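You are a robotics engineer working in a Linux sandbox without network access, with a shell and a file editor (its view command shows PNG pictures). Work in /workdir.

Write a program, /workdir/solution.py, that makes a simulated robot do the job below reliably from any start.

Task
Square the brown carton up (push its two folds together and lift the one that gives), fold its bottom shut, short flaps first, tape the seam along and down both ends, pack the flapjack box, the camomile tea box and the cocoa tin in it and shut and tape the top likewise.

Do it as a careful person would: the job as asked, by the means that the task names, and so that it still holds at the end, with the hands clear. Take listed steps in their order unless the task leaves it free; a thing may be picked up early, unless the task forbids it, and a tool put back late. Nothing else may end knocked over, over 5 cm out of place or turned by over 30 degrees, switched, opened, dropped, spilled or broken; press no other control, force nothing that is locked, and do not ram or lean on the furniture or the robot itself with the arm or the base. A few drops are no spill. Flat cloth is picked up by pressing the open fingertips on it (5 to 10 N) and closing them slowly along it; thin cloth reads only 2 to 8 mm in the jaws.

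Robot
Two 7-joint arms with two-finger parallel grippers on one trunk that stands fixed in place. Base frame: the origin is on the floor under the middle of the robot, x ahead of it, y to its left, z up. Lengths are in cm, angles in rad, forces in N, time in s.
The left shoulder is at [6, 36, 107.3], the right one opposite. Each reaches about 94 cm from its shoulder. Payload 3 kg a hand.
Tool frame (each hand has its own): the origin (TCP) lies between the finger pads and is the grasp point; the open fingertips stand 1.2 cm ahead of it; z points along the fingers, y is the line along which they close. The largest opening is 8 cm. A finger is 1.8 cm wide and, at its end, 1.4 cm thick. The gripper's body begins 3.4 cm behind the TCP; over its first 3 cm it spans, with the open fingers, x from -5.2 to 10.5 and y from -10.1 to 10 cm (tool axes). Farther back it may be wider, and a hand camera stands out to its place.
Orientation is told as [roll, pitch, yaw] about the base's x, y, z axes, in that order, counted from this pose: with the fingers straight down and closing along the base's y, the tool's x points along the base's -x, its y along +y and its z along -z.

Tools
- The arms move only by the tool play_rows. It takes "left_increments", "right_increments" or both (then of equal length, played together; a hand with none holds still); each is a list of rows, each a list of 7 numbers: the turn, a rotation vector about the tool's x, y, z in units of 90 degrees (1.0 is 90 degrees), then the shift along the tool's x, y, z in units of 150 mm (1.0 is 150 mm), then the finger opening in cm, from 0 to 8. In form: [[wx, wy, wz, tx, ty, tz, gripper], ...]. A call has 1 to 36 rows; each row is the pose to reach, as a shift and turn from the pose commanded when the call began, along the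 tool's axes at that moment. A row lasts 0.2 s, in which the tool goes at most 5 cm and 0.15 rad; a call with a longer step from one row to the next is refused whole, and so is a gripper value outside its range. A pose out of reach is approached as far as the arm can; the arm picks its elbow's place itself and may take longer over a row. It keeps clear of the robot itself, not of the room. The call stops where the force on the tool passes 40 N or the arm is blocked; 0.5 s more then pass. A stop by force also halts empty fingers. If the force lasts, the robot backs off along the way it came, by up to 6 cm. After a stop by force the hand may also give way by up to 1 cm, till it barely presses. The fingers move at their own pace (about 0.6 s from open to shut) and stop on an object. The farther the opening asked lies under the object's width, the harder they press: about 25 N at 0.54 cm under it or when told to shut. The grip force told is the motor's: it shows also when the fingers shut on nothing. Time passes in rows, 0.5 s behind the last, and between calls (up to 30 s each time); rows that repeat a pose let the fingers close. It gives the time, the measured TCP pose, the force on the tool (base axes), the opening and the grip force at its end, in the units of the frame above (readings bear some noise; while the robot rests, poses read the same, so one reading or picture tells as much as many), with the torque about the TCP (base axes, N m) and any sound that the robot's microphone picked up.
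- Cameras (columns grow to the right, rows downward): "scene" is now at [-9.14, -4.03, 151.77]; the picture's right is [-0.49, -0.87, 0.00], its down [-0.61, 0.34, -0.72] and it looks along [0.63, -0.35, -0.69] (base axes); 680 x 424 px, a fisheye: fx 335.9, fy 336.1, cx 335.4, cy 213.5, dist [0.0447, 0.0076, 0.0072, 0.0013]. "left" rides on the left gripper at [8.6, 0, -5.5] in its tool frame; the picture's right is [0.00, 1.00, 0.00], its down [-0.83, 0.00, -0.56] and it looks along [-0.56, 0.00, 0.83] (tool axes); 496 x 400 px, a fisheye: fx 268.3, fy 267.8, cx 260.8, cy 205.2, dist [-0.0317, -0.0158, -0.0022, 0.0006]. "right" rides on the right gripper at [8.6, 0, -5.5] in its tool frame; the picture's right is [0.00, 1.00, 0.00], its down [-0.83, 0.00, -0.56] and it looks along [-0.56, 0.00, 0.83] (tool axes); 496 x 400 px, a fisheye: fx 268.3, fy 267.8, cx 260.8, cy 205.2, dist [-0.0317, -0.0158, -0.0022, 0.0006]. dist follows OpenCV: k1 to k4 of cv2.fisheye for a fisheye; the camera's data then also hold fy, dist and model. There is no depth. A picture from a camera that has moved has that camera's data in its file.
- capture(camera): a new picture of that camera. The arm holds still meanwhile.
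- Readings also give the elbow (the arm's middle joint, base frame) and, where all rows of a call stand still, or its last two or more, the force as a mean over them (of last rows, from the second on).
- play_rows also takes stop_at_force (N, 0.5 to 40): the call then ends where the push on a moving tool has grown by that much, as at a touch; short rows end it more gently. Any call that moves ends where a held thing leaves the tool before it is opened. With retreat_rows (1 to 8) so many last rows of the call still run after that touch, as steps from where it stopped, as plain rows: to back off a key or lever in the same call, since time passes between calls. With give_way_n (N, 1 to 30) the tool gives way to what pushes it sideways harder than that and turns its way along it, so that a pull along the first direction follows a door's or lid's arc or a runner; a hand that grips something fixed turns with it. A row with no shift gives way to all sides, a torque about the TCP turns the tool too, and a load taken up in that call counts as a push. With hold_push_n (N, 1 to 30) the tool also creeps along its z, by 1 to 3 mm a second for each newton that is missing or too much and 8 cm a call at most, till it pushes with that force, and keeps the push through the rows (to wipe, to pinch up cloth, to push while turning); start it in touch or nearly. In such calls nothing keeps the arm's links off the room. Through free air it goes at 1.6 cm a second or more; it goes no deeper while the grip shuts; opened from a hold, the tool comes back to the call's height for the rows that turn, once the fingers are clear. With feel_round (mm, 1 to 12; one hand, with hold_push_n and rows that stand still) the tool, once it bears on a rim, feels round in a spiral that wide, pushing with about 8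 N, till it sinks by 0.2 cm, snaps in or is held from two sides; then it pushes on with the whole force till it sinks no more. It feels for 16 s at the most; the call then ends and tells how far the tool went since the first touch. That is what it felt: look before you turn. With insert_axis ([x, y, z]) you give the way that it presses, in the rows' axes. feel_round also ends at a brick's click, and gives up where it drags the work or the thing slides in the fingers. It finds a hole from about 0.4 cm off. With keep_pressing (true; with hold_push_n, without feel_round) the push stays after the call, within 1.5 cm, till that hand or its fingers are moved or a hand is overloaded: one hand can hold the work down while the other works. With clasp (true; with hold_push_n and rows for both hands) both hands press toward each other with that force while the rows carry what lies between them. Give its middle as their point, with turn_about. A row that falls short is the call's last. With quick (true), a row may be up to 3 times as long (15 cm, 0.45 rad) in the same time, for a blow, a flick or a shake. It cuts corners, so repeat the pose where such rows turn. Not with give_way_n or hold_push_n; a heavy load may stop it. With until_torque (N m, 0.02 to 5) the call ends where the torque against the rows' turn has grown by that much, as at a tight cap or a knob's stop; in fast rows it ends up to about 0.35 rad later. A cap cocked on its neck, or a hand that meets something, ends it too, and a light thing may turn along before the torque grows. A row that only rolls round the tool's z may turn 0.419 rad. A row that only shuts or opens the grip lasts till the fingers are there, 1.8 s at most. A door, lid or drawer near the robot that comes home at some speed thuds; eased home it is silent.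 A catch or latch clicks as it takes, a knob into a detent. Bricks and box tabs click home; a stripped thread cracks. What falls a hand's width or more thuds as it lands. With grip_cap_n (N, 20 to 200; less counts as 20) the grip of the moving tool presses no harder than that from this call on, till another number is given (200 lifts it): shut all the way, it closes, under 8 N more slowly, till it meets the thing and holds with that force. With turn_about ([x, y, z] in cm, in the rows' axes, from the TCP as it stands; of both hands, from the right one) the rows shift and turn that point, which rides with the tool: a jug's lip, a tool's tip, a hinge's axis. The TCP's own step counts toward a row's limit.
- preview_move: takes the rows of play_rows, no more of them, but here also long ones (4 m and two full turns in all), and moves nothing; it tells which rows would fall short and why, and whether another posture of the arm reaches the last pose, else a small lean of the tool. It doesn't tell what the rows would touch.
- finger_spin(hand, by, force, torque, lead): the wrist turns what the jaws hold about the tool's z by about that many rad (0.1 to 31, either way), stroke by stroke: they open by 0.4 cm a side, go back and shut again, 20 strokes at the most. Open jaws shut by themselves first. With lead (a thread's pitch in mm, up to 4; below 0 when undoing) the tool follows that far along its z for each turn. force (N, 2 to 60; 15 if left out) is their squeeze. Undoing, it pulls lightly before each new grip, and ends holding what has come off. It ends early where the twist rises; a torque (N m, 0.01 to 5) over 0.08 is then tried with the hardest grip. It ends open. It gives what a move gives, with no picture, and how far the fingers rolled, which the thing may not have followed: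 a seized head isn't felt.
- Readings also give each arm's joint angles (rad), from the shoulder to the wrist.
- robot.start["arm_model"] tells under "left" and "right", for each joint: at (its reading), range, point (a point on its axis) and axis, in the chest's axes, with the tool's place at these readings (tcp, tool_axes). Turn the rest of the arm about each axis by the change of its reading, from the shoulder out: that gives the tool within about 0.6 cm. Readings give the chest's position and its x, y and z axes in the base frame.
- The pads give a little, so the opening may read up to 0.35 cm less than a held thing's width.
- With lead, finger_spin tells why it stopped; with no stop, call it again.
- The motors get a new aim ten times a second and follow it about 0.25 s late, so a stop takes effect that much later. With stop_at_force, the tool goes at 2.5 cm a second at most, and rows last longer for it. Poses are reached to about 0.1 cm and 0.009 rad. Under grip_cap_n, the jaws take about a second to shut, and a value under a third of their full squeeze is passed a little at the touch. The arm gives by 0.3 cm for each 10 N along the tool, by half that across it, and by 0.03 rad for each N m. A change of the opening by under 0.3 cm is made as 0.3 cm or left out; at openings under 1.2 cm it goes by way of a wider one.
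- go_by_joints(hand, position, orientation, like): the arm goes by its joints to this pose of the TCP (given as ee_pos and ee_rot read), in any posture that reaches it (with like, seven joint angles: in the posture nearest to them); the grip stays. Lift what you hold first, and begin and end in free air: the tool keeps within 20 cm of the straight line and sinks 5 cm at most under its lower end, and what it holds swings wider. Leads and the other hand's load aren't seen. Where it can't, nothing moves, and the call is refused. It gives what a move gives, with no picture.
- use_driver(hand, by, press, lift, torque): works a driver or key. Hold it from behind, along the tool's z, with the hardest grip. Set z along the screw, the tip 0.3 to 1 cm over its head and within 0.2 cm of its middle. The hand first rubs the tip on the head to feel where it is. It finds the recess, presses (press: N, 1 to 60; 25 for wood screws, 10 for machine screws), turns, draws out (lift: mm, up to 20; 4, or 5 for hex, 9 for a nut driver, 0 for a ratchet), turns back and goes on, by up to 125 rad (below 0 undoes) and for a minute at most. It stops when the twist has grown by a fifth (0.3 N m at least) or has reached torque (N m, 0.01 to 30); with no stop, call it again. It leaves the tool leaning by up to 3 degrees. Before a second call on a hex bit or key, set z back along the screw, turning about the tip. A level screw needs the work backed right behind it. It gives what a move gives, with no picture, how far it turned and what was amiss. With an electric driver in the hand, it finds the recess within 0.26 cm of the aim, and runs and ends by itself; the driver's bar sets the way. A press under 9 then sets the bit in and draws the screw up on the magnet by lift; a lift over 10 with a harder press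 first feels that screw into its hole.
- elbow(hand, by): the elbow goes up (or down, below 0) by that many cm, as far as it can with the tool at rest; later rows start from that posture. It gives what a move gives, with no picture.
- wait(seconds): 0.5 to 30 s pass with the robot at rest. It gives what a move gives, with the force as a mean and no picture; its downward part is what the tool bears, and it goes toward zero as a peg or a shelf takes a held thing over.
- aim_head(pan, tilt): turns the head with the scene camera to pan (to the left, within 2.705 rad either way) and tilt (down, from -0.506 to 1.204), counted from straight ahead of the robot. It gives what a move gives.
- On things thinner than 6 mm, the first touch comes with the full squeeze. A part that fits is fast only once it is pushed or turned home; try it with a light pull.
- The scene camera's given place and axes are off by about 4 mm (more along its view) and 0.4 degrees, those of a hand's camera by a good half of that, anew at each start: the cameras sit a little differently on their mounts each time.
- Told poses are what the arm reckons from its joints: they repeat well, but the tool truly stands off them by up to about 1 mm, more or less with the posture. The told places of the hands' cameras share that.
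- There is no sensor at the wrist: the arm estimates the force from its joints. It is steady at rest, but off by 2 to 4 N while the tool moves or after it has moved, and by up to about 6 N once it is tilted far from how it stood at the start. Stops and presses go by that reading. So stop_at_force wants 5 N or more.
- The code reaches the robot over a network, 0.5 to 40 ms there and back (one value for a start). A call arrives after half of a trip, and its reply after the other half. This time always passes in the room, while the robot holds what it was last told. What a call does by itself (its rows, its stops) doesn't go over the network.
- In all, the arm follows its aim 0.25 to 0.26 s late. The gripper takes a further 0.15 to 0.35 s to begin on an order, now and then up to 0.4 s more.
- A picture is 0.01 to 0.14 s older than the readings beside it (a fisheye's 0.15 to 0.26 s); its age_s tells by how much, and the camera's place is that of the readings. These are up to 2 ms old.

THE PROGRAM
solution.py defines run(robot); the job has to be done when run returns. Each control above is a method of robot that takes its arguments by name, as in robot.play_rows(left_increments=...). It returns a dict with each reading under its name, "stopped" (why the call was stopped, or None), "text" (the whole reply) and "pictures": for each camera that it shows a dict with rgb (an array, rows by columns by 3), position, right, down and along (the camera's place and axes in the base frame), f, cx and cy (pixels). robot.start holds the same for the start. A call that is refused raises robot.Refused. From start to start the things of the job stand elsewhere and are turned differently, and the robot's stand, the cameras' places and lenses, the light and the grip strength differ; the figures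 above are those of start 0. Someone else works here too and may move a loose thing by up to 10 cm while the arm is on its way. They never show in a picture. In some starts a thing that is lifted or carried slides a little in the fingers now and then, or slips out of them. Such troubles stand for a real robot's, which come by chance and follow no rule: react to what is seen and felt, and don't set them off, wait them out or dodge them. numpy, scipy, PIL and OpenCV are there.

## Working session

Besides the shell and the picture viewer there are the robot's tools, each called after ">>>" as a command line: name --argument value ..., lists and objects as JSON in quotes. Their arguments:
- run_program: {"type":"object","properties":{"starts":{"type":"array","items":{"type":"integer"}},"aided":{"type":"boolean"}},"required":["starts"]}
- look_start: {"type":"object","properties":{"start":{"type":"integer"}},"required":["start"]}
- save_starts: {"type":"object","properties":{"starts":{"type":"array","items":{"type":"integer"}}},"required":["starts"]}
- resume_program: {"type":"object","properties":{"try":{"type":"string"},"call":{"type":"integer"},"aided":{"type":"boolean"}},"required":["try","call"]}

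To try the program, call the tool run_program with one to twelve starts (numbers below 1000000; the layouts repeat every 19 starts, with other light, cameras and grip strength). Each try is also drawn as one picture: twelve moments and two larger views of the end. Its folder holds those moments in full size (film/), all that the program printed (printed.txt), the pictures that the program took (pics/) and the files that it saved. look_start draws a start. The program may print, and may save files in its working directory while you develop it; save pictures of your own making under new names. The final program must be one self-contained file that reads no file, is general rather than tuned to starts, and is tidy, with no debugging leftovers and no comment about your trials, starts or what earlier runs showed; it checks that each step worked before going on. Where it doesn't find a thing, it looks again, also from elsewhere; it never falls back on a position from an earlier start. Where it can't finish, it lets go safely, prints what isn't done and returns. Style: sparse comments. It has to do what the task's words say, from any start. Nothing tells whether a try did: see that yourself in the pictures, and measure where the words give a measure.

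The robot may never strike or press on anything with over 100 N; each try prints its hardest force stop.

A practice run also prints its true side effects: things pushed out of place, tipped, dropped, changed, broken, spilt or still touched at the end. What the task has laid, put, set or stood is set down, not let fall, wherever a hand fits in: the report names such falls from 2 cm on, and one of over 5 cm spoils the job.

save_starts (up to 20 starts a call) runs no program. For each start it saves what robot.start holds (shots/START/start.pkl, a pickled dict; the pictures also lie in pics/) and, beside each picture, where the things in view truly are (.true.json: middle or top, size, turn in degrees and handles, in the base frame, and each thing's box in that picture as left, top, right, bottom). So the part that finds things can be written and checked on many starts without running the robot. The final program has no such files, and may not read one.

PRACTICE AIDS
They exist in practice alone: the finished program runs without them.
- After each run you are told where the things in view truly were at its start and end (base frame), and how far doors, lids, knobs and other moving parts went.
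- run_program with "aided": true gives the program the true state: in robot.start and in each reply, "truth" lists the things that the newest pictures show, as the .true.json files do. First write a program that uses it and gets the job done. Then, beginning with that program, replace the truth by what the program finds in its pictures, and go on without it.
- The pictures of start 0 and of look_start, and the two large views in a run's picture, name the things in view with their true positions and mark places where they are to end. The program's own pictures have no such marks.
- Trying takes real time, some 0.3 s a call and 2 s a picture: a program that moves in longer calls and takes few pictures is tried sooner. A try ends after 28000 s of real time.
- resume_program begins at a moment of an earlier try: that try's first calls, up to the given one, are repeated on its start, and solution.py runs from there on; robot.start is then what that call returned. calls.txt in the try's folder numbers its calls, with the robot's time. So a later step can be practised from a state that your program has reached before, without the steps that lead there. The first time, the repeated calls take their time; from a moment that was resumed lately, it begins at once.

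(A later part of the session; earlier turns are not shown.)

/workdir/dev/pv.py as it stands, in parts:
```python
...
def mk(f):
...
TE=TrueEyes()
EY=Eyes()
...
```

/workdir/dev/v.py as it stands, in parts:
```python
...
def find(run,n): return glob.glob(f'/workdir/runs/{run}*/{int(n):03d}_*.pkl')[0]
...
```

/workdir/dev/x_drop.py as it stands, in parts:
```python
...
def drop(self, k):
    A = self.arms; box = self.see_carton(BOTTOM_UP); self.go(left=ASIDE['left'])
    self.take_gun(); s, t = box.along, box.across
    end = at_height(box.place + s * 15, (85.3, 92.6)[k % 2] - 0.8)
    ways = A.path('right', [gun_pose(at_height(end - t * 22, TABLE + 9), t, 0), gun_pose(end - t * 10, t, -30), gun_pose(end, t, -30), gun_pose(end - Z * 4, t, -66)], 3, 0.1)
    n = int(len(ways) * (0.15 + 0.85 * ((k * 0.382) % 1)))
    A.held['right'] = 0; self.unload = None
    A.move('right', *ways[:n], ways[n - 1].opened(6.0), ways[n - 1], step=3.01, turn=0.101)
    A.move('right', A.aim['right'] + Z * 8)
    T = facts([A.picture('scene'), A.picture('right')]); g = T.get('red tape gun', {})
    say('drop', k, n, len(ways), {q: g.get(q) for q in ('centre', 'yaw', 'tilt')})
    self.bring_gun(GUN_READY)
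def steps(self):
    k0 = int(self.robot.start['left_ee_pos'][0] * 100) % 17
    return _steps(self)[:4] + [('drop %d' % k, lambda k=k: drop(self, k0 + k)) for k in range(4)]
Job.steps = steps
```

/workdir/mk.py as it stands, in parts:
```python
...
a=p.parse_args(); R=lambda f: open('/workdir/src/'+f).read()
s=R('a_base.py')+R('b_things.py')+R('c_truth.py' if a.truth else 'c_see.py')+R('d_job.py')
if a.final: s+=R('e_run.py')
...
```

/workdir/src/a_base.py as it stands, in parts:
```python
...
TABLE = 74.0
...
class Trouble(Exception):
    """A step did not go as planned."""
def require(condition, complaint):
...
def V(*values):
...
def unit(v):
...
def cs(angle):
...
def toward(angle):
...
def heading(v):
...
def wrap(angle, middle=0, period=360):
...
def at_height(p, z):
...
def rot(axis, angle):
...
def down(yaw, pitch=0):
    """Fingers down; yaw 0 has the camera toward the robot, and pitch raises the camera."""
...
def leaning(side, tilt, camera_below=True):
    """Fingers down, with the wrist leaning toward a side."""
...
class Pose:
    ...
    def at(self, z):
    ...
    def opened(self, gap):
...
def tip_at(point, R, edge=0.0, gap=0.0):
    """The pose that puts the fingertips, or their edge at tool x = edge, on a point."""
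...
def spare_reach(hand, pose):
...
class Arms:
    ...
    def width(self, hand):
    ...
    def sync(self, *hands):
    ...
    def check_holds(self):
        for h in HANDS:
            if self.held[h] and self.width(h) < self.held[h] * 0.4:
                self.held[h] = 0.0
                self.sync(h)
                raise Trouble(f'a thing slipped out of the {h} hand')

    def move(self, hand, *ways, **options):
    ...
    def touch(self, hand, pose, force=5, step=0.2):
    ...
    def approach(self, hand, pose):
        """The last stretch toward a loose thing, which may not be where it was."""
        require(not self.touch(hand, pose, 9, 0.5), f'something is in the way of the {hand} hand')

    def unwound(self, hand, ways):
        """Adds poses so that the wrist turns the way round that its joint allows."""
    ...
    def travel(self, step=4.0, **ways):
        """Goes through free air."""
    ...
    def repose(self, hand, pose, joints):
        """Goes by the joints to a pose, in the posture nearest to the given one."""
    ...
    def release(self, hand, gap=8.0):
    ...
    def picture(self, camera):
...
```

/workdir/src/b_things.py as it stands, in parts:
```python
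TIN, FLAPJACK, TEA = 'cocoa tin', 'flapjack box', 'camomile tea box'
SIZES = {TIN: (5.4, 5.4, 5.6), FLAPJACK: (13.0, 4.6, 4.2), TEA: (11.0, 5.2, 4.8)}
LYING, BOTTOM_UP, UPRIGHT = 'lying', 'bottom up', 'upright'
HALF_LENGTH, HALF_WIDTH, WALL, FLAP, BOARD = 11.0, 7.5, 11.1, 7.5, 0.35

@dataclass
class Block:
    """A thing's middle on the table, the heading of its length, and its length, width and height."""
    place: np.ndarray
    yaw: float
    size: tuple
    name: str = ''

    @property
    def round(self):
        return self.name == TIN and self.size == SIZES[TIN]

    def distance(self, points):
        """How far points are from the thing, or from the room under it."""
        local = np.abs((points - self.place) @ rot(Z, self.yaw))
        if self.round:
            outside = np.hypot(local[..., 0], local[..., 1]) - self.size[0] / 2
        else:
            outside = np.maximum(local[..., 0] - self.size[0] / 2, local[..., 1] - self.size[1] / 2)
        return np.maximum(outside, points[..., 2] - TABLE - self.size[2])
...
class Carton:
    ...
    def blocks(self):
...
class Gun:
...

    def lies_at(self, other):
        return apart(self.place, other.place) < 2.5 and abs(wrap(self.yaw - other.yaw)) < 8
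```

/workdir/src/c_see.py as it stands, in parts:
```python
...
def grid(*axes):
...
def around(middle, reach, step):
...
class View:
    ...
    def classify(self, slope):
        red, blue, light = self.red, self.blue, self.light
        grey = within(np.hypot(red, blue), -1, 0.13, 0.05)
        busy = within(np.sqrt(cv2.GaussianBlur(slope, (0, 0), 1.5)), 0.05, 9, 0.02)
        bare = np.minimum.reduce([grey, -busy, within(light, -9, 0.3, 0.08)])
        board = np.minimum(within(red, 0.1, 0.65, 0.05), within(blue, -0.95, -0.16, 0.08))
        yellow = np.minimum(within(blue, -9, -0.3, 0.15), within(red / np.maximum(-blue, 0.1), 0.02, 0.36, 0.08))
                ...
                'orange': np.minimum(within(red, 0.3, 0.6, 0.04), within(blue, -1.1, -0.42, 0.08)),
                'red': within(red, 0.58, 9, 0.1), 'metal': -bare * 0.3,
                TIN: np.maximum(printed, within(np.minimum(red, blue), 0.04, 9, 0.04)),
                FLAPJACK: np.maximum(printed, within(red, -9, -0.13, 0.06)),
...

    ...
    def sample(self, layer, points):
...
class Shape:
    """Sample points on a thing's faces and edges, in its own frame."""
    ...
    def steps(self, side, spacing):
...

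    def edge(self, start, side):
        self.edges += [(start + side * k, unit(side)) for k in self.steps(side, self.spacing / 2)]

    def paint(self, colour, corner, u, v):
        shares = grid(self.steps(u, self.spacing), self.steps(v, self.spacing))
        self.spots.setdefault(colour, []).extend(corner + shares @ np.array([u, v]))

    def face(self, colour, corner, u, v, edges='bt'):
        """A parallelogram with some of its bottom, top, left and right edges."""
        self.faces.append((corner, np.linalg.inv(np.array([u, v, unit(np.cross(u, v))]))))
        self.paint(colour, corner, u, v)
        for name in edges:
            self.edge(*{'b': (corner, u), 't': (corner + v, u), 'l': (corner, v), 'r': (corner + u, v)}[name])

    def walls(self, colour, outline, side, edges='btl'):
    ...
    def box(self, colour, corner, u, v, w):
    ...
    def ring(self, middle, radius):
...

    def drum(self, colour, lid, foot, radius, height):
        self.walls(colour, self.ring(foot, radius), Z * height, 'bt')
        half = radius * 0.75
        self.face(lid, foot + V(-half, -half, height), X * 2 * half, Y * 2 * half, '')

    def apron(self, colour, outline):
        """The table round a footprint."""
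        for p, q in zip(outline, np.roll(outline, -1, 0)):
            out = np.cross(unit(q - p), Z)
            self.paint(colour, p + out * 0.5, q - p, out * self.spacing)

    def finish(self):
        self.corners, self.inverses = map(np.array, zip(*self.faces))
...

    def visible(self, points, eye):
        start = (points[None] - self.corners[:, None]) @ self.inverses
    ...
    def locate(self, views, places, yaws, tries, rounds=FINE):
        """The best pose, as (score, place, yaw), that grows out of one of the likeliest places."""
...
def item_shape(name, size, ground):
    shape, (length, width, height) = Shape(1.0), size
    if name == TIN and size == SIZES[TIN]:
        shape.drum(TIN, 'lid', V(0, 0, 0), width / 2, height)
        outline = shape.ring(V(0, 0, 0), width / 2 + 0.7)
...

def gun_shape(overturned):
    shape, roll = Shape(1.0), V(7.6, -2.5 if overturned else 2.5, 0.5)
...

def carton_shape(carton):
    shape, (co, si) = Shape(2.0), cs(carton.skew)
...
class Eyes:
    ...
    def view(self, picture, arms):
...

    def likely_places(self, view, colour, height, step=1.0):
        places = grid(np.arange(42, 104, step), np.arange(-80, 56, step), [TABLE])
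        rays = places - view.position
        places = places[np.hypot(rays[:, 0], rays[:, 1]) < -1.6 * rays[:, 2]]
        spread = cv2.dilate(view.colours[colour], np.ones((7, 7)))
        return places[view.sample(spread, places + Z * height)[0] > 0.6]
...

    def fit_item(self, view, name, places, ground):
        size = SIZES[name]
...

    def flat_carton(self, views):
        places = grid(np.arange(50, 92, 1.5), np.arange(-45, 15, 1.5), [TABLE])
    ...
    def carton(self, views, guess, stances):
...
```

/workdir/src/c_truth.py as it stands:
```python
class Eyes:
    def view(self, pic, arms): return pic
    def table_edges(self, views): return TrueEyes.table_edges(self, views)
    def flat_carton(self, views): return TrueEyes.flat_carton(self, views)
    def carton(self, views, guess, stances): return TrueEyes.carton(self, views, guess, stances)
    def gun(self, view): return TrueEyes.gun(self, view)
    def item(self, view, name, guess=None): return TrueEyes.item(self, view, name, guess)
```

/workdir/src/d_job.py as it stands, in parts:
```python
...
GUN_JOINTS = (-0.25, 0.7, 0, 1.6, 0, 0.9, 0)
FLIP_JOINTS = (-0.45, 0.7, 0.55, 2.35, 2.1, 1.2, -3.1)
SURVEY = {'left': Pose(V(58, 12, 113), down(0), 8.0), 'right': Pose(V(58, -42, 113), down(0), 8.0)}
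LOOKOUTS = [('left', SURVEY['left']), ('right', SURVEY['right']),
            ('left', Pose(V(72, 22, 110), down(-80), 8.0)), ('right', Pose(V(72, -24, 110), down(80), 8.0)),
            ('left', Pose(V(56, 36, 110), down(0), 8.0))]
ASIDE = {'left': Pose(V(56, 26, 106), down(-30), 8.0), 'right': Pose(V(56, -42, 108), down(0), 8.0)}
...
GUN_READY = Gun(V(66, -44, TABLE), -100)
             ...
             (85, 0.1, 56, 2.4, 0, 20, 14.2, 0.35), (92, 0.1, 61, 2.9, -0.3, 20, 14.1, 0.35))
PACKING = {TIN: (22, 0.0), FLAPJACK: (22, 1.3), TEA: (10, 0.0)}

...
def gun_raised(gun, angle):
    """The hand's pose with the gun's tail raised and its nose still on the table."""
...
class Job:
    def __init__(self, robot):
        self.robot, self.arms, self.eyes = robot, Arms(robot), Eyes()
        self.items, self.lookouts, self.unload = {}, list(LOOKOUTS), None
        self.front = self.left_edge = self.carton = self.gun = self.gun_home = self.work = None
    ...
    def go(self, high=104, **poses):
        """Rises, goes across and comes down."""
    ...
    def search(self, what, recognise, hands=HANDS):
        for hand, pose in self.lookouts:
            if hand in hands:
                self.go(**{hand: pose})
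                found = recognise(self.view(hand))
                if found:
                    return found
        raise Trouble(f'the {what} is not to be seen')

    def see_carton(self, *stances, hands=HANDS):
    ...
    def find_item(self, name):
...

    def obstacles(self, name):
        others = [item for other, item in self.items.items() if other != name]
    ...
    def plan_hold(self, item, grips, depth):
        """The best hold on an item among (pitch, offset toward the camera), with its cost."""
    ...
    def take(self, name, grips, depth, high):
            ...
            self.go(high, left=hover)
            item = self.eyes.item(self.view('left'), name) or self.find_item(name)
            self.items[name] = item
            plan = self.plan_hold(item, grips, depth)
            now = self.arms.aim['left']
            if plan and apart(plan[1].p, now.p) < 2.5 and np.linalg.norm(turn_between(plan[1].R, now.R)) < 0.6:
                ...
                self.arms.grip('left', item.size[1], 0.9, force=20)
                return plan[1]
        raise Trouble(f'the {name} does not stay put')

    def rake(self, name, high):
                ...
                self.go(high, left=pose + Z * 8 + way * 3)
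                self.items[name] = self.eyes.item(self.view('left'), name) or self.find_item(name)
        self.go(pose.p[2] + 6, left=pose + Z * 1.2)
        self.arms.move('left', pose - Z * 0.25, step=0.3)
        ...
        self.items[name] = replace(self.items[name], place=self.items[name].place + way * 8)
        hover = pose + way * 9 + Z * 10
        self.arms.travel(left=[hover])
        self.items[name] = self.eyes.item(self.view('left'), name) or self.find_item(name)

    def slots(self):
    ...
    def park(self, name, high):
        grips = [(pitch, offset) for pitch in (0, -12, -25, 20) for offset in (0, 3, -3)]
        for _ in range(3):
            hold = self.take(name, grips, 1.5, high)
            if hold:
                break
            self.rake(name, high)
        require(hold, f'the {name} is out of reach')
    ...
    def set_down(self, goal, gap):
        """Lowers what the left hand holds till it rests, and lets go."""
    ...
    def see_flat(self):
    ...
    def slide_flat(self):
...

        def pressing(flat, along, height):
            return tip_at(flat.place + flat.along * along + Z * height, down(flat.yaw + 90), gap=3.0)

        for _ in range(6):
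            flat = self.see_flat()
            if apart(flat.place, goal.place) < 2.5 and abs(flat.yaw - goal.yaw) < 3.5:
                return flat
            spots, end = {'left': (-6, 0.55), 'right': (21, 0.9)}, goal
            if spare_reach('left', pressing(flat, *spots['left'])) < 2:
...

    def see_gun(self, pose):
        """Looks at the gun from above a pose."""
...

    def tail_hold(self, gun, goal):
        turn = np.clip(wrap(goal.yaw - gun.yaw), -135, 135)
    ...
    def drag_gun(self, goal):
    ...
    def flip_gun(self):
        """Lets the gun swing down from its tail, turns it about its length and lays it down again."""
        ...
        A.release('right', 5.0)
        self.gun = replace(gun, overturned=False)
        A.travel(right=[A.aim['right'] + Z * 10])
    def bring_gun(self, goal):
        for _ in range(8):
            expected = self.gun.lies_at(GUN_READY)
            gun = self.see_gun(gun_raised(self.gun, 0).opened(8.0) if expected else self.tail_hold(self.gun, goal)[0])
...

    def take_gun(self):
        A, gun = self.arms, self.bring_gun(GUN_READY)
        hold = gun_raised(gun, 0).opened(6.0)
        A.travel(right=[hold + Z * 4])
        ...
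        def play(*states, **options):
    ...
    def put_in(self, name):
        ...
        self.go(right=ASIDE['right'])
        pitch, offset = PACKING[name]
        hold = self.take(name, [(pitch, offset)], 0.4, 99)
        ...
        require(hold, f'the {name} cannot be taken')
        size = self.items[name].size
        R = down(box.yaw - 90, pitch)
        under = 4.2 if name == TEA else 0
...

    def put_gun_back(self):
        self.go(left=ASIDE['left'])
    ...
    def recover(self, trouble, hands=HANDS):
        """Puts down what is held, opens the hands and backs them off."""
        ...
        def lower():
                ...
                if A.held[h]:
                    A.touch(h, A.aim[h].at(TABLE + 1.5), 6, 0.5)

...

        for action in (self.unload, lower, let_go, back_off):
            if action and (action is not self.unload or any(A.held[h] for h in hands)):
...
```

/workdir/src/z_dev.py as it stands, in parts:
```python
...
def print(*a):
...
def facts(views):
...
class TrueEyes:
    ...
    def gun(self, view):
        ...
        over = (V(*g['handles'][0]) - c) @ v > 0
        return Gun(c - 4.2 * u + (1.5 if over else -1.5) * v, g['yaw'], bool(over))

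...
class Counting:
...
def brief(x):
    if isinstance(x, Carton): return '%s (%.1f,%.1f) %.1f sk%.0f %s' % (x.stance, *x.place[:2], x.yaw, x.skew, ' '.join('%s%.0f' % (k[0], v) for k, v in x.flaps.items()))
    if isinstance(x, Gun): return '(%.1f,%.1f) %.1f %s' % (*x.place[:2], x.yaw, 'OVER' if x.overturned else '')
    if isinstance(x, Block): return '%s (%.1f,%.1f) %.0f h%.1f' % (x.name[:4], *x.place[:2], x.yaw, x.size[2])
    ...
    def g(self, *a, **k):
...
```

View /tmp/a.png

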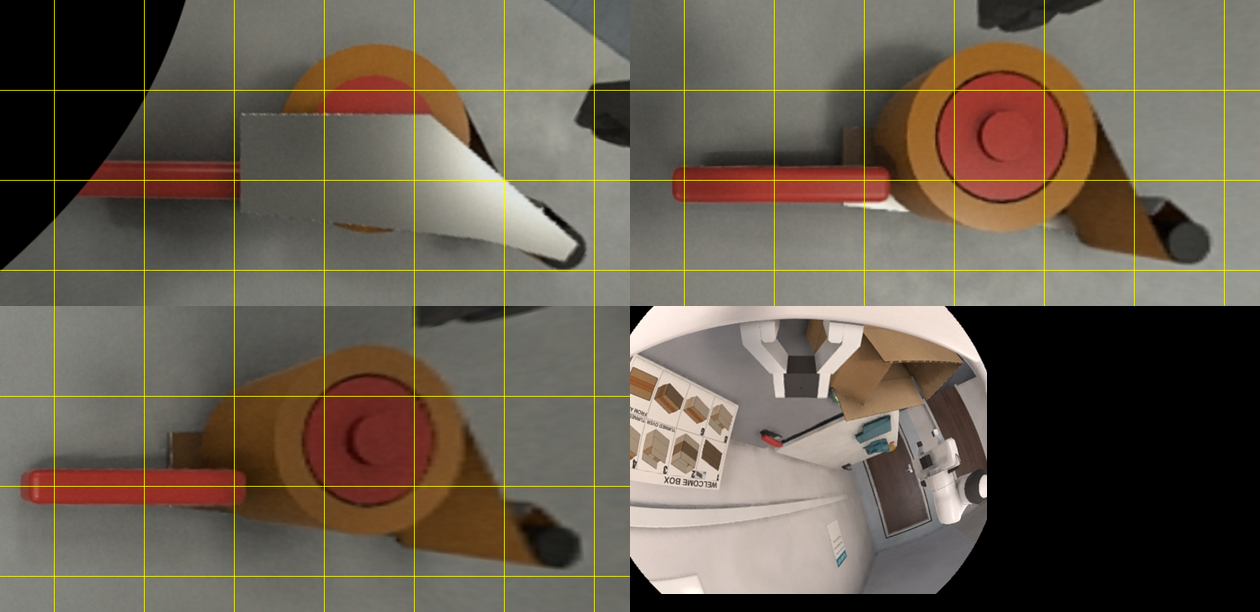

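```bash
cd /workdir && cp -r src dev/src_064 && python - <<'E'
def edit(p, *pairs):
    s=open(p).read()
    for a,b in pairs:
        if isinstance(a,tuple): i=s.index(a[0]); a=s[i:s.index(a[1],i)]
        assert s.count(a)==1,(s.count(a),a)
        s=s.replace(a,b)
    open(p,'w').write(s)
open('dev/ed.py','w').write('''def edit(p, *pairs):
    p='/workdir/src/'+p; s=open(p).read()
    for a,b in pairs:
        if isinstance(a,tuple): i=s.index(a[0]); a=s[i:s.index(a[1],i)]
        assert s.count(a)==1,(s.count(a),a)
        s=s.replace(a,b)
    open(p,'w').write(s)
''')
edit('src/a_base.py',
("""            if self.held[h] and self.width(h) < self.held[h] * 0.4:
""","""            lost = f'({h} hand): the held thing left' in (self.reply['stopped'] or '')
            if self.held[h] and (lost or self.width(h) < self.held[h] * 0.4):
"""),
("self.touch(hand, pose, 9, 0.5)","self.touch(hand, pose, 8, 0.3)"))
edit('src/b_things.py',
("LYING, BOTTOM_UP","TOPPLED_TIN = (5.4, 5.6, 5.4)\nLYING, BOTTOM_UP"),
("return self.name == TIN and self.size == SIZES[TIN]","return self.size == SIZES[TIN]"),
(('@dataclass\nclass Gun','    def lies_at'),'''@dataclass
class Gun:
    """Place is the spot on the handle just behind the roll, yaw points to the nose, tilt is about its length."""
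    place: np.ndarray
    yaw: float
    tilt: int = 0

    @property
    def on_edge(self):
        return abs(self.tilt) == 90

    @property
    def roll_top(self):
        return self.point(7.6, 2.5, 10.9 if self.on_edge else 5.6)

    def point(self, ahead, left=0.0, height=0.0):
        return self.place + toward(self.yaw) * ahead + toward(self.yaw + 90) * left * cs(self.tilt)[0] + Z * height

'''))
edit('src/c_see.py',
("'metal': -bare * 0.3,","'steel': grey * 0.5,"),
(("    def edge(self, start, side):","    def paint("),'''    def edge(self, start, side):
        self.edges += [(start + side * k, unit(side)) for k in self.steps(side, self.spacing / 2)]

    def line(self, points):
        for p, q in zip(points, points[1:]):
            self.edge(p, q - p)

'''),
("""        self.paint(colour, corner, u, v)
        for name in edges""","""        if colour:
            self.paint(colour, corner, u, v)
        for name in edges"""),
(("    def drum(self","    def apron("),'''    def drum(self, colour, lid, foot, radius, height):
        self.walls(colour, self.ring(foot, radius), Z * height, 'bt')
        for end in (foot, foot + Z * height):
            for angle in (0, 45, 90, 135):
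                u, v = toward(angle) * radius * 0.92, toward(angle + 90) * radius * 0.38
                self.face(None, end - u - v, 2 * u, 2 * v, '')
            self.paint(lid, end - V(0.6, 0.6, 0) * radius, X * 1.2 * radius, Y * 1.2 * radius)

'''),
(("    def finish(self):","    def visible("),'''    def finish(self, R=np.eye(3), shift=0.0):
        corners, inverses = map(np.array, zip(*self.faces))
        self.corners, self.inverses = corners @ R.T + shift, R @ inverses
        self.edges = np.array(self.edges) @ R.T
        self.edges[:, 0] += shift
        self.spots = {colour: np.array(points) @ R.T + shift for colour, points in self.spots.items()}
        return self

'''),
("""    if name == TIN and size == SIZES[TIN]:
        shape.drum""","""    if size == TOPPLED_TIN:
        shape.drum(TIN, 'steel', -Z * width / 2, height / 2, width)
        return shape.finish(rot(X, 90), Z * height / 2)
    if name == TIN:
        shape.drum"""),
(("def gun_shape(overturned):","def carton_shape("),'''def gun_shape(tilt):
    shape, roll = Shape(1.0), V(7.6, 2.45, -2.4)
    shape.box('red', V(-11.1, -1.1, -1.5), X * 12.3, Y * 2.2, Z * 3.0)
    shape.drum('orange', 'red', roll, 5.3, 4.8)
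    for end in (roll, roll + Z * 4.8):
        shape.spots['orange'] += shape.ring(end, 4.5)
        shape.line(shape.ring(end, 3.7))
    if tilt:
        plate = V((0.35, 3.7, -2.7), (10.9, 3.7, -2.7), (19.1, -3.5, -2.7), (11, -3, -2.7), (0.35, -1.8, -2.7))
        shape.face('steel', plate[0], plate[1] - plate[0], -Y * 6.2, '')
        shape.face('steel', plate[1], (plate[2] - plate[1]) * 0.6, -Y * 2.8, '')
        shape.line([*plate, plate[0]])
    nose_up, height = {0: (0, 2.9), 180: (0, 2.7), 90: (7, 2.5), -90: (21, 4.9)}[tilt]
    return shape.finish(rot(Y, -nose_up) @ rot(X, tilt), Z * height)


'''),
(("    def fit_item(self","    def flat_carton("),'''    def fit_item(self, view, name, size, places, ground):
        upright_tin = size == SIZES[TIN]
        yaws, tries = ([0], 6) if upright_tin else (range(0, 180, 12), 3)
        self.score, place, yaw = item_shape(name, size, ground).locate([view], places, yaws, tries)
        if self.score < 0.45:
            return -1, None
        lid = place + grid(around(0, size[0] / 2, 0.3), around(0, size[1] / 2, 0.3), [size[2]]) @ rot(Z, yaw).T
        coloured = upright_tin or (view.sample(view.colours[name], lid) > 0.4).mean() > 0.06
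        if not coloured or view.sample(view.seen, lid).mean() < 0.6:
            return -1, None
        return self.score, Block(place, yaw, size, name)

    def best_item(self, view, name, places, ground):
        sizes = [SIZES[name]] + [TOPPLED_TIN] * (name == TIN)
        self.score, item = max((self.fit_item(view, name, size, places, ground) for size in sizes), key=lambda fit: fit[0])
        return item

    def item(self, view, name):
        colours = (TIN, 'lid') if name == TIN else (name,)
        return self.best_item(view, name, self.likely_places(view, colours, 5), 'bare')

    def packed(self, view, name, carton):
        """The item's pose if it is in the carton; one that lies askew is given the carton's middle."""
        for floor in (4.7, 0.5) if name == TEA else (0.5,):
            places = carton.place + grid(around(0, 9, 1), around(0, 5, 1), [floor]) @ rot(Z, carton.yaw).T
            item = self.best_item(view, name, places, 'board')
            if item:
                return item
        inside = carton.place + grid(around(0, 10.5, 0.25), around(0, 7, 0.25), [7]) @ rot(Z, carton.yaw).T
        coloured = inside[view.sample(view.colours[name], inside)[0] > 0.7]
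        if len(coloured) > (200 if name == TEA else 50):
            return Block(at_height(np.median(coloured, 0), TABLE + 0.5), carton.yaw + 90, SIZES[name], name)
        return None

    def gun(self, view):
        places, fits = self.likely_places(view, ['red'], 4.4), []
        for tilt in (0, 180, -90, 90):
            fits.append((*gun_shape(tilt).locate([view], places, range(-180, 180, 10), 2), tilt))
            if fits[-1][0] > 0.9:
                break
        self.score, place, yaw, tilt = max(fits, key=lambda fit: fit[0])
        return Gun(place, wrap(yaw), tilt) if self.score > 0.55 else None

'''),
("""    def likely_places(self, view, colour, height, step=1.0):
        places = grid(np.arange(42, 104, step), np.arange(-80, 56, step), [TABLE])""","""    def likely_places(self, view, colours, height):
        places = grid(np.arange(42, 104), np.arange(-80, 56), [TABLE])"""),
("cv2.dilate(view.colours[colour], np.ones((7, 7)))","cv2.dilate(np.maximum.reduce([view.colours[c] for c in colours]), np.ones((7, 7)))"))
edit('src/z_dev.py',
("g['yaw'], bool(over))","g['yaw'], 90 if 45 < g['tilt'] < 135 else 180 * int(over))"),
("'OVER' if x.overturned else ''","'TILT %d' % x.tilt if x.tilt else ''"))
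E
cat > dev/t_gun.py <<'E'
exec(open('/workdir/dev/pv.py').read())
from multiprocessing import Pool
def one(f):
    v=mk(f); t=TE.gun(v); pl=EY.likely_places(v,['red'],4.4); t0=time.time()
    fits=[(*gun_shape(k).locate([v],pl,range(-180,180,10),2),k) for k in (0,180,-90,90)]
    sc,p,y,k=max(fits,key=lambda x:x[0])
    return '%s %s best %d %s'%(f[14:-4],' '.join('%.2f'%x[0] for x in fits),k,'true %d err %.1f,%.1f %.1f'%(t.tilt,*(p-t.place)[:2],wrap(y-t.yaw)) if t and p is not None else 'no truth')+' %.0fs'%(time.time()-t0)
F=[find(*a.split(':')) for a in sys.argv[1:]]
print('\n'.join(Pool(2).map(one,F)))
E
python dev/t_gun.py 065_start18:5 065_start18:116 065_start18:127 065_start18:141 065_start18:144 065_start18:147 065_start18:148 065_start6:151 065_start6:154 065_start6:152 065_start16:136 065_start16:116 062_start2:167 062_start2:377 062_start2:4 062_start2:113; python dev/t_items.py '06[235]*' 2>&1 | grep "found=1\|good"
```

```text
065_start18/005_right 1.21 0.33 0.29 0.00 best 0 true 0 err 0.1,0.2 0.6 3s
065_start18/116_right 1.05 0.37 0.06 0.22 best 0 true 0 err 0.1,-0.1 0.7 2s
065_start18/127_right 0.86 0.26 0.12 -0.00 best 0 true 0 err -0.2,-0.1 0.4 2s
065_start18/141_right 0.29 0.65 0.17 0.15 best 180 true 180 err 0.0,-0.1 0.7 2s
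065_start18/144_right -0.03 0.61 -0.03 -0.15 best 180 true 180 err 0.0,0.0 1.2 2s
065_start18/147_right 0.04 0.45 0.09 0.12 best 180 true 180 err -0.5,-0.2 0.4 2s
065_start18/148_scene 0.30 0.81 0.06 -0.16 best 180 true 180 err -0.7,0.2 4.4 2s
065_start6/151_scene -0.59 -0.29 0.44 0.22 best -90 true 90 err 2.1,1.7 -2.1 2s
065_start6/154_scene -1.00 -1.00 -1.00 -1.00 best 0 no truth 0s
065_start6/152_right -1.00 -1.00 -1.00 -1.00 best 0 no truth 0s
065_start16/136_right 0.00 -0.00 -0.08 -0.02 best 0 true 0 err 5.3,-4.6 -17.8 2s
065_start16/116_right 1.23 0.42 0.06 0.15 best 0 true 0 err 0.7,0.1 0.5 2s
062_start2/167_right 0.82 0.33 0.08 0.06 best 0 true 0 err -0.3,-0.2 0.4 2s
062_start2/377_right 0.81 0.32 0.05 -0.02 best 0 true 0 err -0.3,-0.1 0.2 2s
062_start2/004_left -1.00 -1.00 -1.00 -1.00 best 0 no truth 0s
062_start2/113_right -1.00 -1.00 -1.00 -1.00 best 0 no truth 0s
cocoa tin 72 good 45 scores [0.5 0.7 0.9] max err 0.61 0.0
   063_start11/031 0.69 found=1 seen 0.7 err 1.1 0 coco (82.2,-2.1) 0 h5.6
   065_start16/009 0.89 found=1 seen 1.0 err 1.1 0 coco (53.9,-2.3) 0 h5.6
   065_start17/009 0.54 found=1 seen 0.8 err 3.2 0 coco (58.7,-11.1) 154 h5.4
   065_start17/019 1.03 found=1 seen 1.0 err 1.0 0 coco (56.8,-12.4) 0 h5.6
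flapjack box 72 good 45 scores [0.6 0.6 0.7] max err 0.64 4.2
   062_start2/009 0.52 found=1 seen 1.0 err 1.9 1 flap (70.5,-2.2) 17 h4.2
camomile tea box 72 good 50 scores [0.6 0.8 1. ] max err 0.63 2.0
   065_start6/019 0.59 found=1 seen 1.0 err 2.6 28 camo (89.4,14.9) 85 h4.8
```

```bash
cd /workdir && python - <<'E'
exec(open('dev/ed.py').read())
edit('c_see.py',("tilt) if self.score > 0.55 else None","tilt) if self.score > 0.5 else None"))
edit('d_job.py',
("FLIP_JOINTS =","REST_JOINTS = (0, 0, 0, 2, 0, 1.1, 0)\nFLIP_JOINTS ="),
("self.items, self.lookouts, self.unload = {}, list(LOOKOUTS), None","self.items, self.inside, self.lookouts, self.unload = {}, {}, list(LOOKOUTS), None"),
("""        for hand, pose in self.lookouts:
            if hand in hands:
                self.go(**{hand: pose})
                found = recognise(self.view(hand))
                if found:
                    return found
""","""        for lookout in self.lookouts:
            hand, pose = lookout
            if hand in hands:
                self.go(**{hand: pose})
                found = recognise(self.view(hand))
                if found:
                    self.lookout = lookout
                    return found
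"""),
("""            item = self.eyes.item(self.view('left'), name) or self.find_item(name)
            self.items[name] = item
""","""            item = self.see_item(name)
"""),
("""    def obstacles(self, name):""","""    def see_item(self, name):
        self.items[name] = self.eyes.item(self.view('left'), name) or self.find_item(name)
        return self.items[name]

    def obstacles(self, name):"""),
("""                self.items[name] = self.eyes.item(self.view('left'), name) or self.find_item(name)
        self.go(pose.p[2]""","""                self.see_item(name)
        self.go(pose.p[2]"""),
("""        hover = pose + way * 9 + Z * 10
        self.arms.travel(left=[hover])
        self.items[name] = self.eyes.item(self.view('left'), name) or self.find_item(name)
""","""        self.arms.travel(left=[pose + way * 9 + Z * 10])
        self.see_item(name)
"""),
(("        def pressing(flat, along, height):","        for _ in range(6):\n            flat = self.see_flat()"),'''        def pressing(flat, along, height, pitch=0):
            return tip_at(flat.place + flat.along * along + Z * height, down(flat.yaw + 90, pitch),
                          0.9 if pitch else 0, 3.0)

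'''),
("{'left': (-6, 0.55), 'right': (21, 0.9)}","{'left': (-6, 0.55, -18), 'right': (21, 0.9)}"),
(("    def see_gun(self, pose):","    def tail_hold("),'''    def awkward(self, gun):
        """Whether the gun stands on edge, lies too near the carton or is out of reach."""
        box, hold = self.carton.blocks()[0], self.tail_hold(gun, GUN_READY)[0]
        return (gun.on_edge or box.distance(gun.roll_top) < 14 or box.distance(gun.point(-11)) < 7 or
                hold.p[0] > 86 or spare_reach('right', hold) < 0)

    def see_gun(self, pose):
        """Looks at the gun from above a pose, or failing that from afar."""
        gun, hover = None, pose.opened(8.0) + Z * 14
        if not self.awkward(self.gun):
            self.go(100, right=ASIDE['right'].at(104))
            self.arms.repose('right', hover.at(100), GUN_JOINTS)
            self.arms.travel(right=[hover])
            gun = self.eyes.gun(self.view('right'))
        self.gun = gun or self.search('tape gun', self.eyes.gun, ['right'])
        return self.gun

    def rake_gun(self):
        """Draws the gun toward open table with the fingertips on its roll, which also lays it flat."""
        A, gun = self.arms, self.gun
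        stroke = at_height(GUN_READY.point(0) + X * 4 - gun.roll_top, 0)
        way, length = unit(stroke), np.clip(np.linalg.norm(stroke), 6, 20)
        if gun.on_edge:
            side = toward(gun.yaw + gun.tilt)
            way, length = (side if side @ way > -0.4 else -side), 7
        pose = tip_at(gun.roll_top + way * 0.8, leaning(way, 35, abs(wrap(heading(way) + 135)) < 130), 0.9, 1.0)
        require(spare_reach('right', pose) > -1, 'the tape gun is out of reach')
        self.go(106, right=pose + Z * 1.5)
        require(A.touch('right', pose - Z * 1.5), 'the fingers missed the tape gun')
        A.move('right', A.aim['right'] + way * length, step=1.2)
        self.gun = replace(gun, place=gun.place + way * length)
        A.travel(right=[A.aim['right'] + Z * 10])

'''),
("self.gun = replace(gun, overturned=False)","self.gun = replace(gun, tilt=0)"),
(("        for _ in range(8):\n            expected","    def take_gun(self):"),'''        for _ in range(12):
            expected = self.gun.lies_at(GUN_READY)
            gun = self.see_gun(gun_raised(self.gun, 0) if expected else self.tail_hold(self.gun, goal)[0])
            self.gun_home = self.gun_home or gun
            if self.awkward(gun):
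                self.rake_gun()
            elif not gun.lies_at(GUN_READY if gun.tilt else goal):
                self.drag_gun(GUN_READY if gun.tilt else goal)
            elif expected and gun.tilt:
                self.flip_gun()
            elif expected or goal is not GUN_READY and not gun.tilt:
                return gun
        raise Trouble('the tape gun does not come to its place')

'''),
(("        size = self.items[name].size\n        R = down(box.yaw - 90","    def put_gun_back("),'''        _, width, height = self.items[name].size
        R, middle = down(box.yaw - 90, pitch), box.place + t * offset
        under = [i.place[2] + i.size[2] for i in self.inside.values() if i.distance(middle) < 2.6]
        if name == FLAPJACK and not under:
            middle, R = middle - s * 0.6, rot(t, 4.5) @ R
        goal = Pose(at_height(middle + s * 0.2, max(under + [TABLE + 0.5]) + height - 0.4), R, 0.0)
        ways = [hold.opened(0.0) + Z * 2, (goal + t * 24).at(90), (goal + t * 20).at(97), goal.at(97)]
        A.play({'left': A.unwound('left', ways)})
        A.sync('left')

        # The hand is nearly as long as the carton, so it has to lean to reach an end.
        def leant(angle, lift=0.0):
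            co, si = cs(angle)
            spot = middle - s * 6 * si + Z * (0.9 + (height - 0.4) * co + width / 2 * si + lift)
            return Pose(spot, rot(t, angle) @ R)

        if name == TIN or name == FLAPJACK and under:
            A.move('left', goal.at(91), leant(0, 1.5 + 5.6 * bool(under)), step=1.5)
            A.move('left', *[leant(a, 0.8 + (35 - a) / 4 * bool(under)) for a in (12, 24, 35)], leant(35),
                   step=0.6, turn=0.08)
            A.release('left')
            A.move('left', leant(35, 3), leant(18, 3.5), leant(0, 4), step=1, turn=0.1)
        else:
            A.move('left', goal.at(91), goal + Z * 1.5, step=1.5)
            self.set_down(goal, width + 1.2)
        A.move('left', A.aim['left'].at(101), step=2)

    def look_inside(self, name):
        box = self.carton
        self.go(102, left=Pose(at_height(box.place + box.across * 1.3, 102), down(box.yaw - 90, 10), 8.0))
        return self.eyes.packed(self.view('left'), name, box)

    def pack(self):
        for name in PACKING:
            for _ in range(6):
                if name in self.inside:
                    break
                try:
                    self.put_in(name)
                except Trouble as trouble:
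                    self.recover(trouble)
                packed = self.look_inside(name)
                if packed:
                    self.inside[name] = packed
                    del self.items[name]
                else:
                    self.find_item(name)
            require(name in self.inside, f'the {name} is not in the carton')

'''),
("A.touch(h, A.aim[h].at(TABLE + 1.5), 6, 0.5)","A.touch(h, A.aim[h].at(TABLE + 1.5), 6, 0.3)"),
("""        for action in (self.unload, lower, let_go, back_off):""","""        def straighten():
            for h in hands:
                if A.aim[h].R[2, 2] > -0.6:
                    A.travel(**{h: [A.aim[h].at(max(A.aim[h].p[2], 106))]})
                    A.repose(h, ASIDE[h], REST_JOINTS)

        for action in (self.unload, lower, let_go, back_off, straighten):"""),
("""                if found:
                    self.lookout = lookout
                    return found
""","""                if found:
                    return found
"""),
("""        for lookout in self.lookouts:
            hand, pose = lookout
""","""        for hand, pose in self.lookouts:
"""),
("""            plan = self.plan_hold(item, grips, depth)
            now =""","""            self.lookouts.append(self.lookouts.pop(0))
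            plan = self.plan_hold(item, grips, depth)
            now ="""),
)
edit('d_job.py',("""            self.lookouts.append(self.lookouts.pop(0))
""",""),
("""                return plan[1]
        raise Trouble(f'the {name} does not stay put')""","""                return plan[1]
            self.lookouts.append(self.lookouts.pop(0))
        raise Trouble(f'the {name} does not stay put')"""),
("PACKING = {TIN: (22, 0.0), FLAPJACK: (22, 1.3), TEA: (10, 0.0)}","PACKING = {TIN: (22, 0.0, 1.3), FLAPJACK: (22, 1.3, 1.3), TEA: (10, 0.0, 0.0)}"),
("pitch, offset = PACKING[name]","pitch, offset, aside = PACKING[name]"),
("box.place + t * offset","box.place + t * aside"))
E
python - <<'E'
s=open('/workdir/dev/x_drop.py').read()
s=s.replace("    A.move('right', A.aim['right'] + Z * 8)\n","    Job.recover(self, Trouble('drop'), ['right'])\n").replace("T = facts([A.picture('scene'), A.picture('right')])","T = facts([A.picture('scene')])")
s=s.replace("    self.bring_gun(GUN_READY)\n","""    for _ in range(3):
        try: return self.bring_gun(GUN_READY)
        except Trouble as trouble: self.recover(trouble, ['right'])
    raise Trouble('lost')
""").replace("range(4)]","range(5)]")
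open('/workdir/dev/x_drop.py','w').write(s)
E
python mk.py --tries 1 --extra dev/x_drop.py
```

```text
(no output)
```

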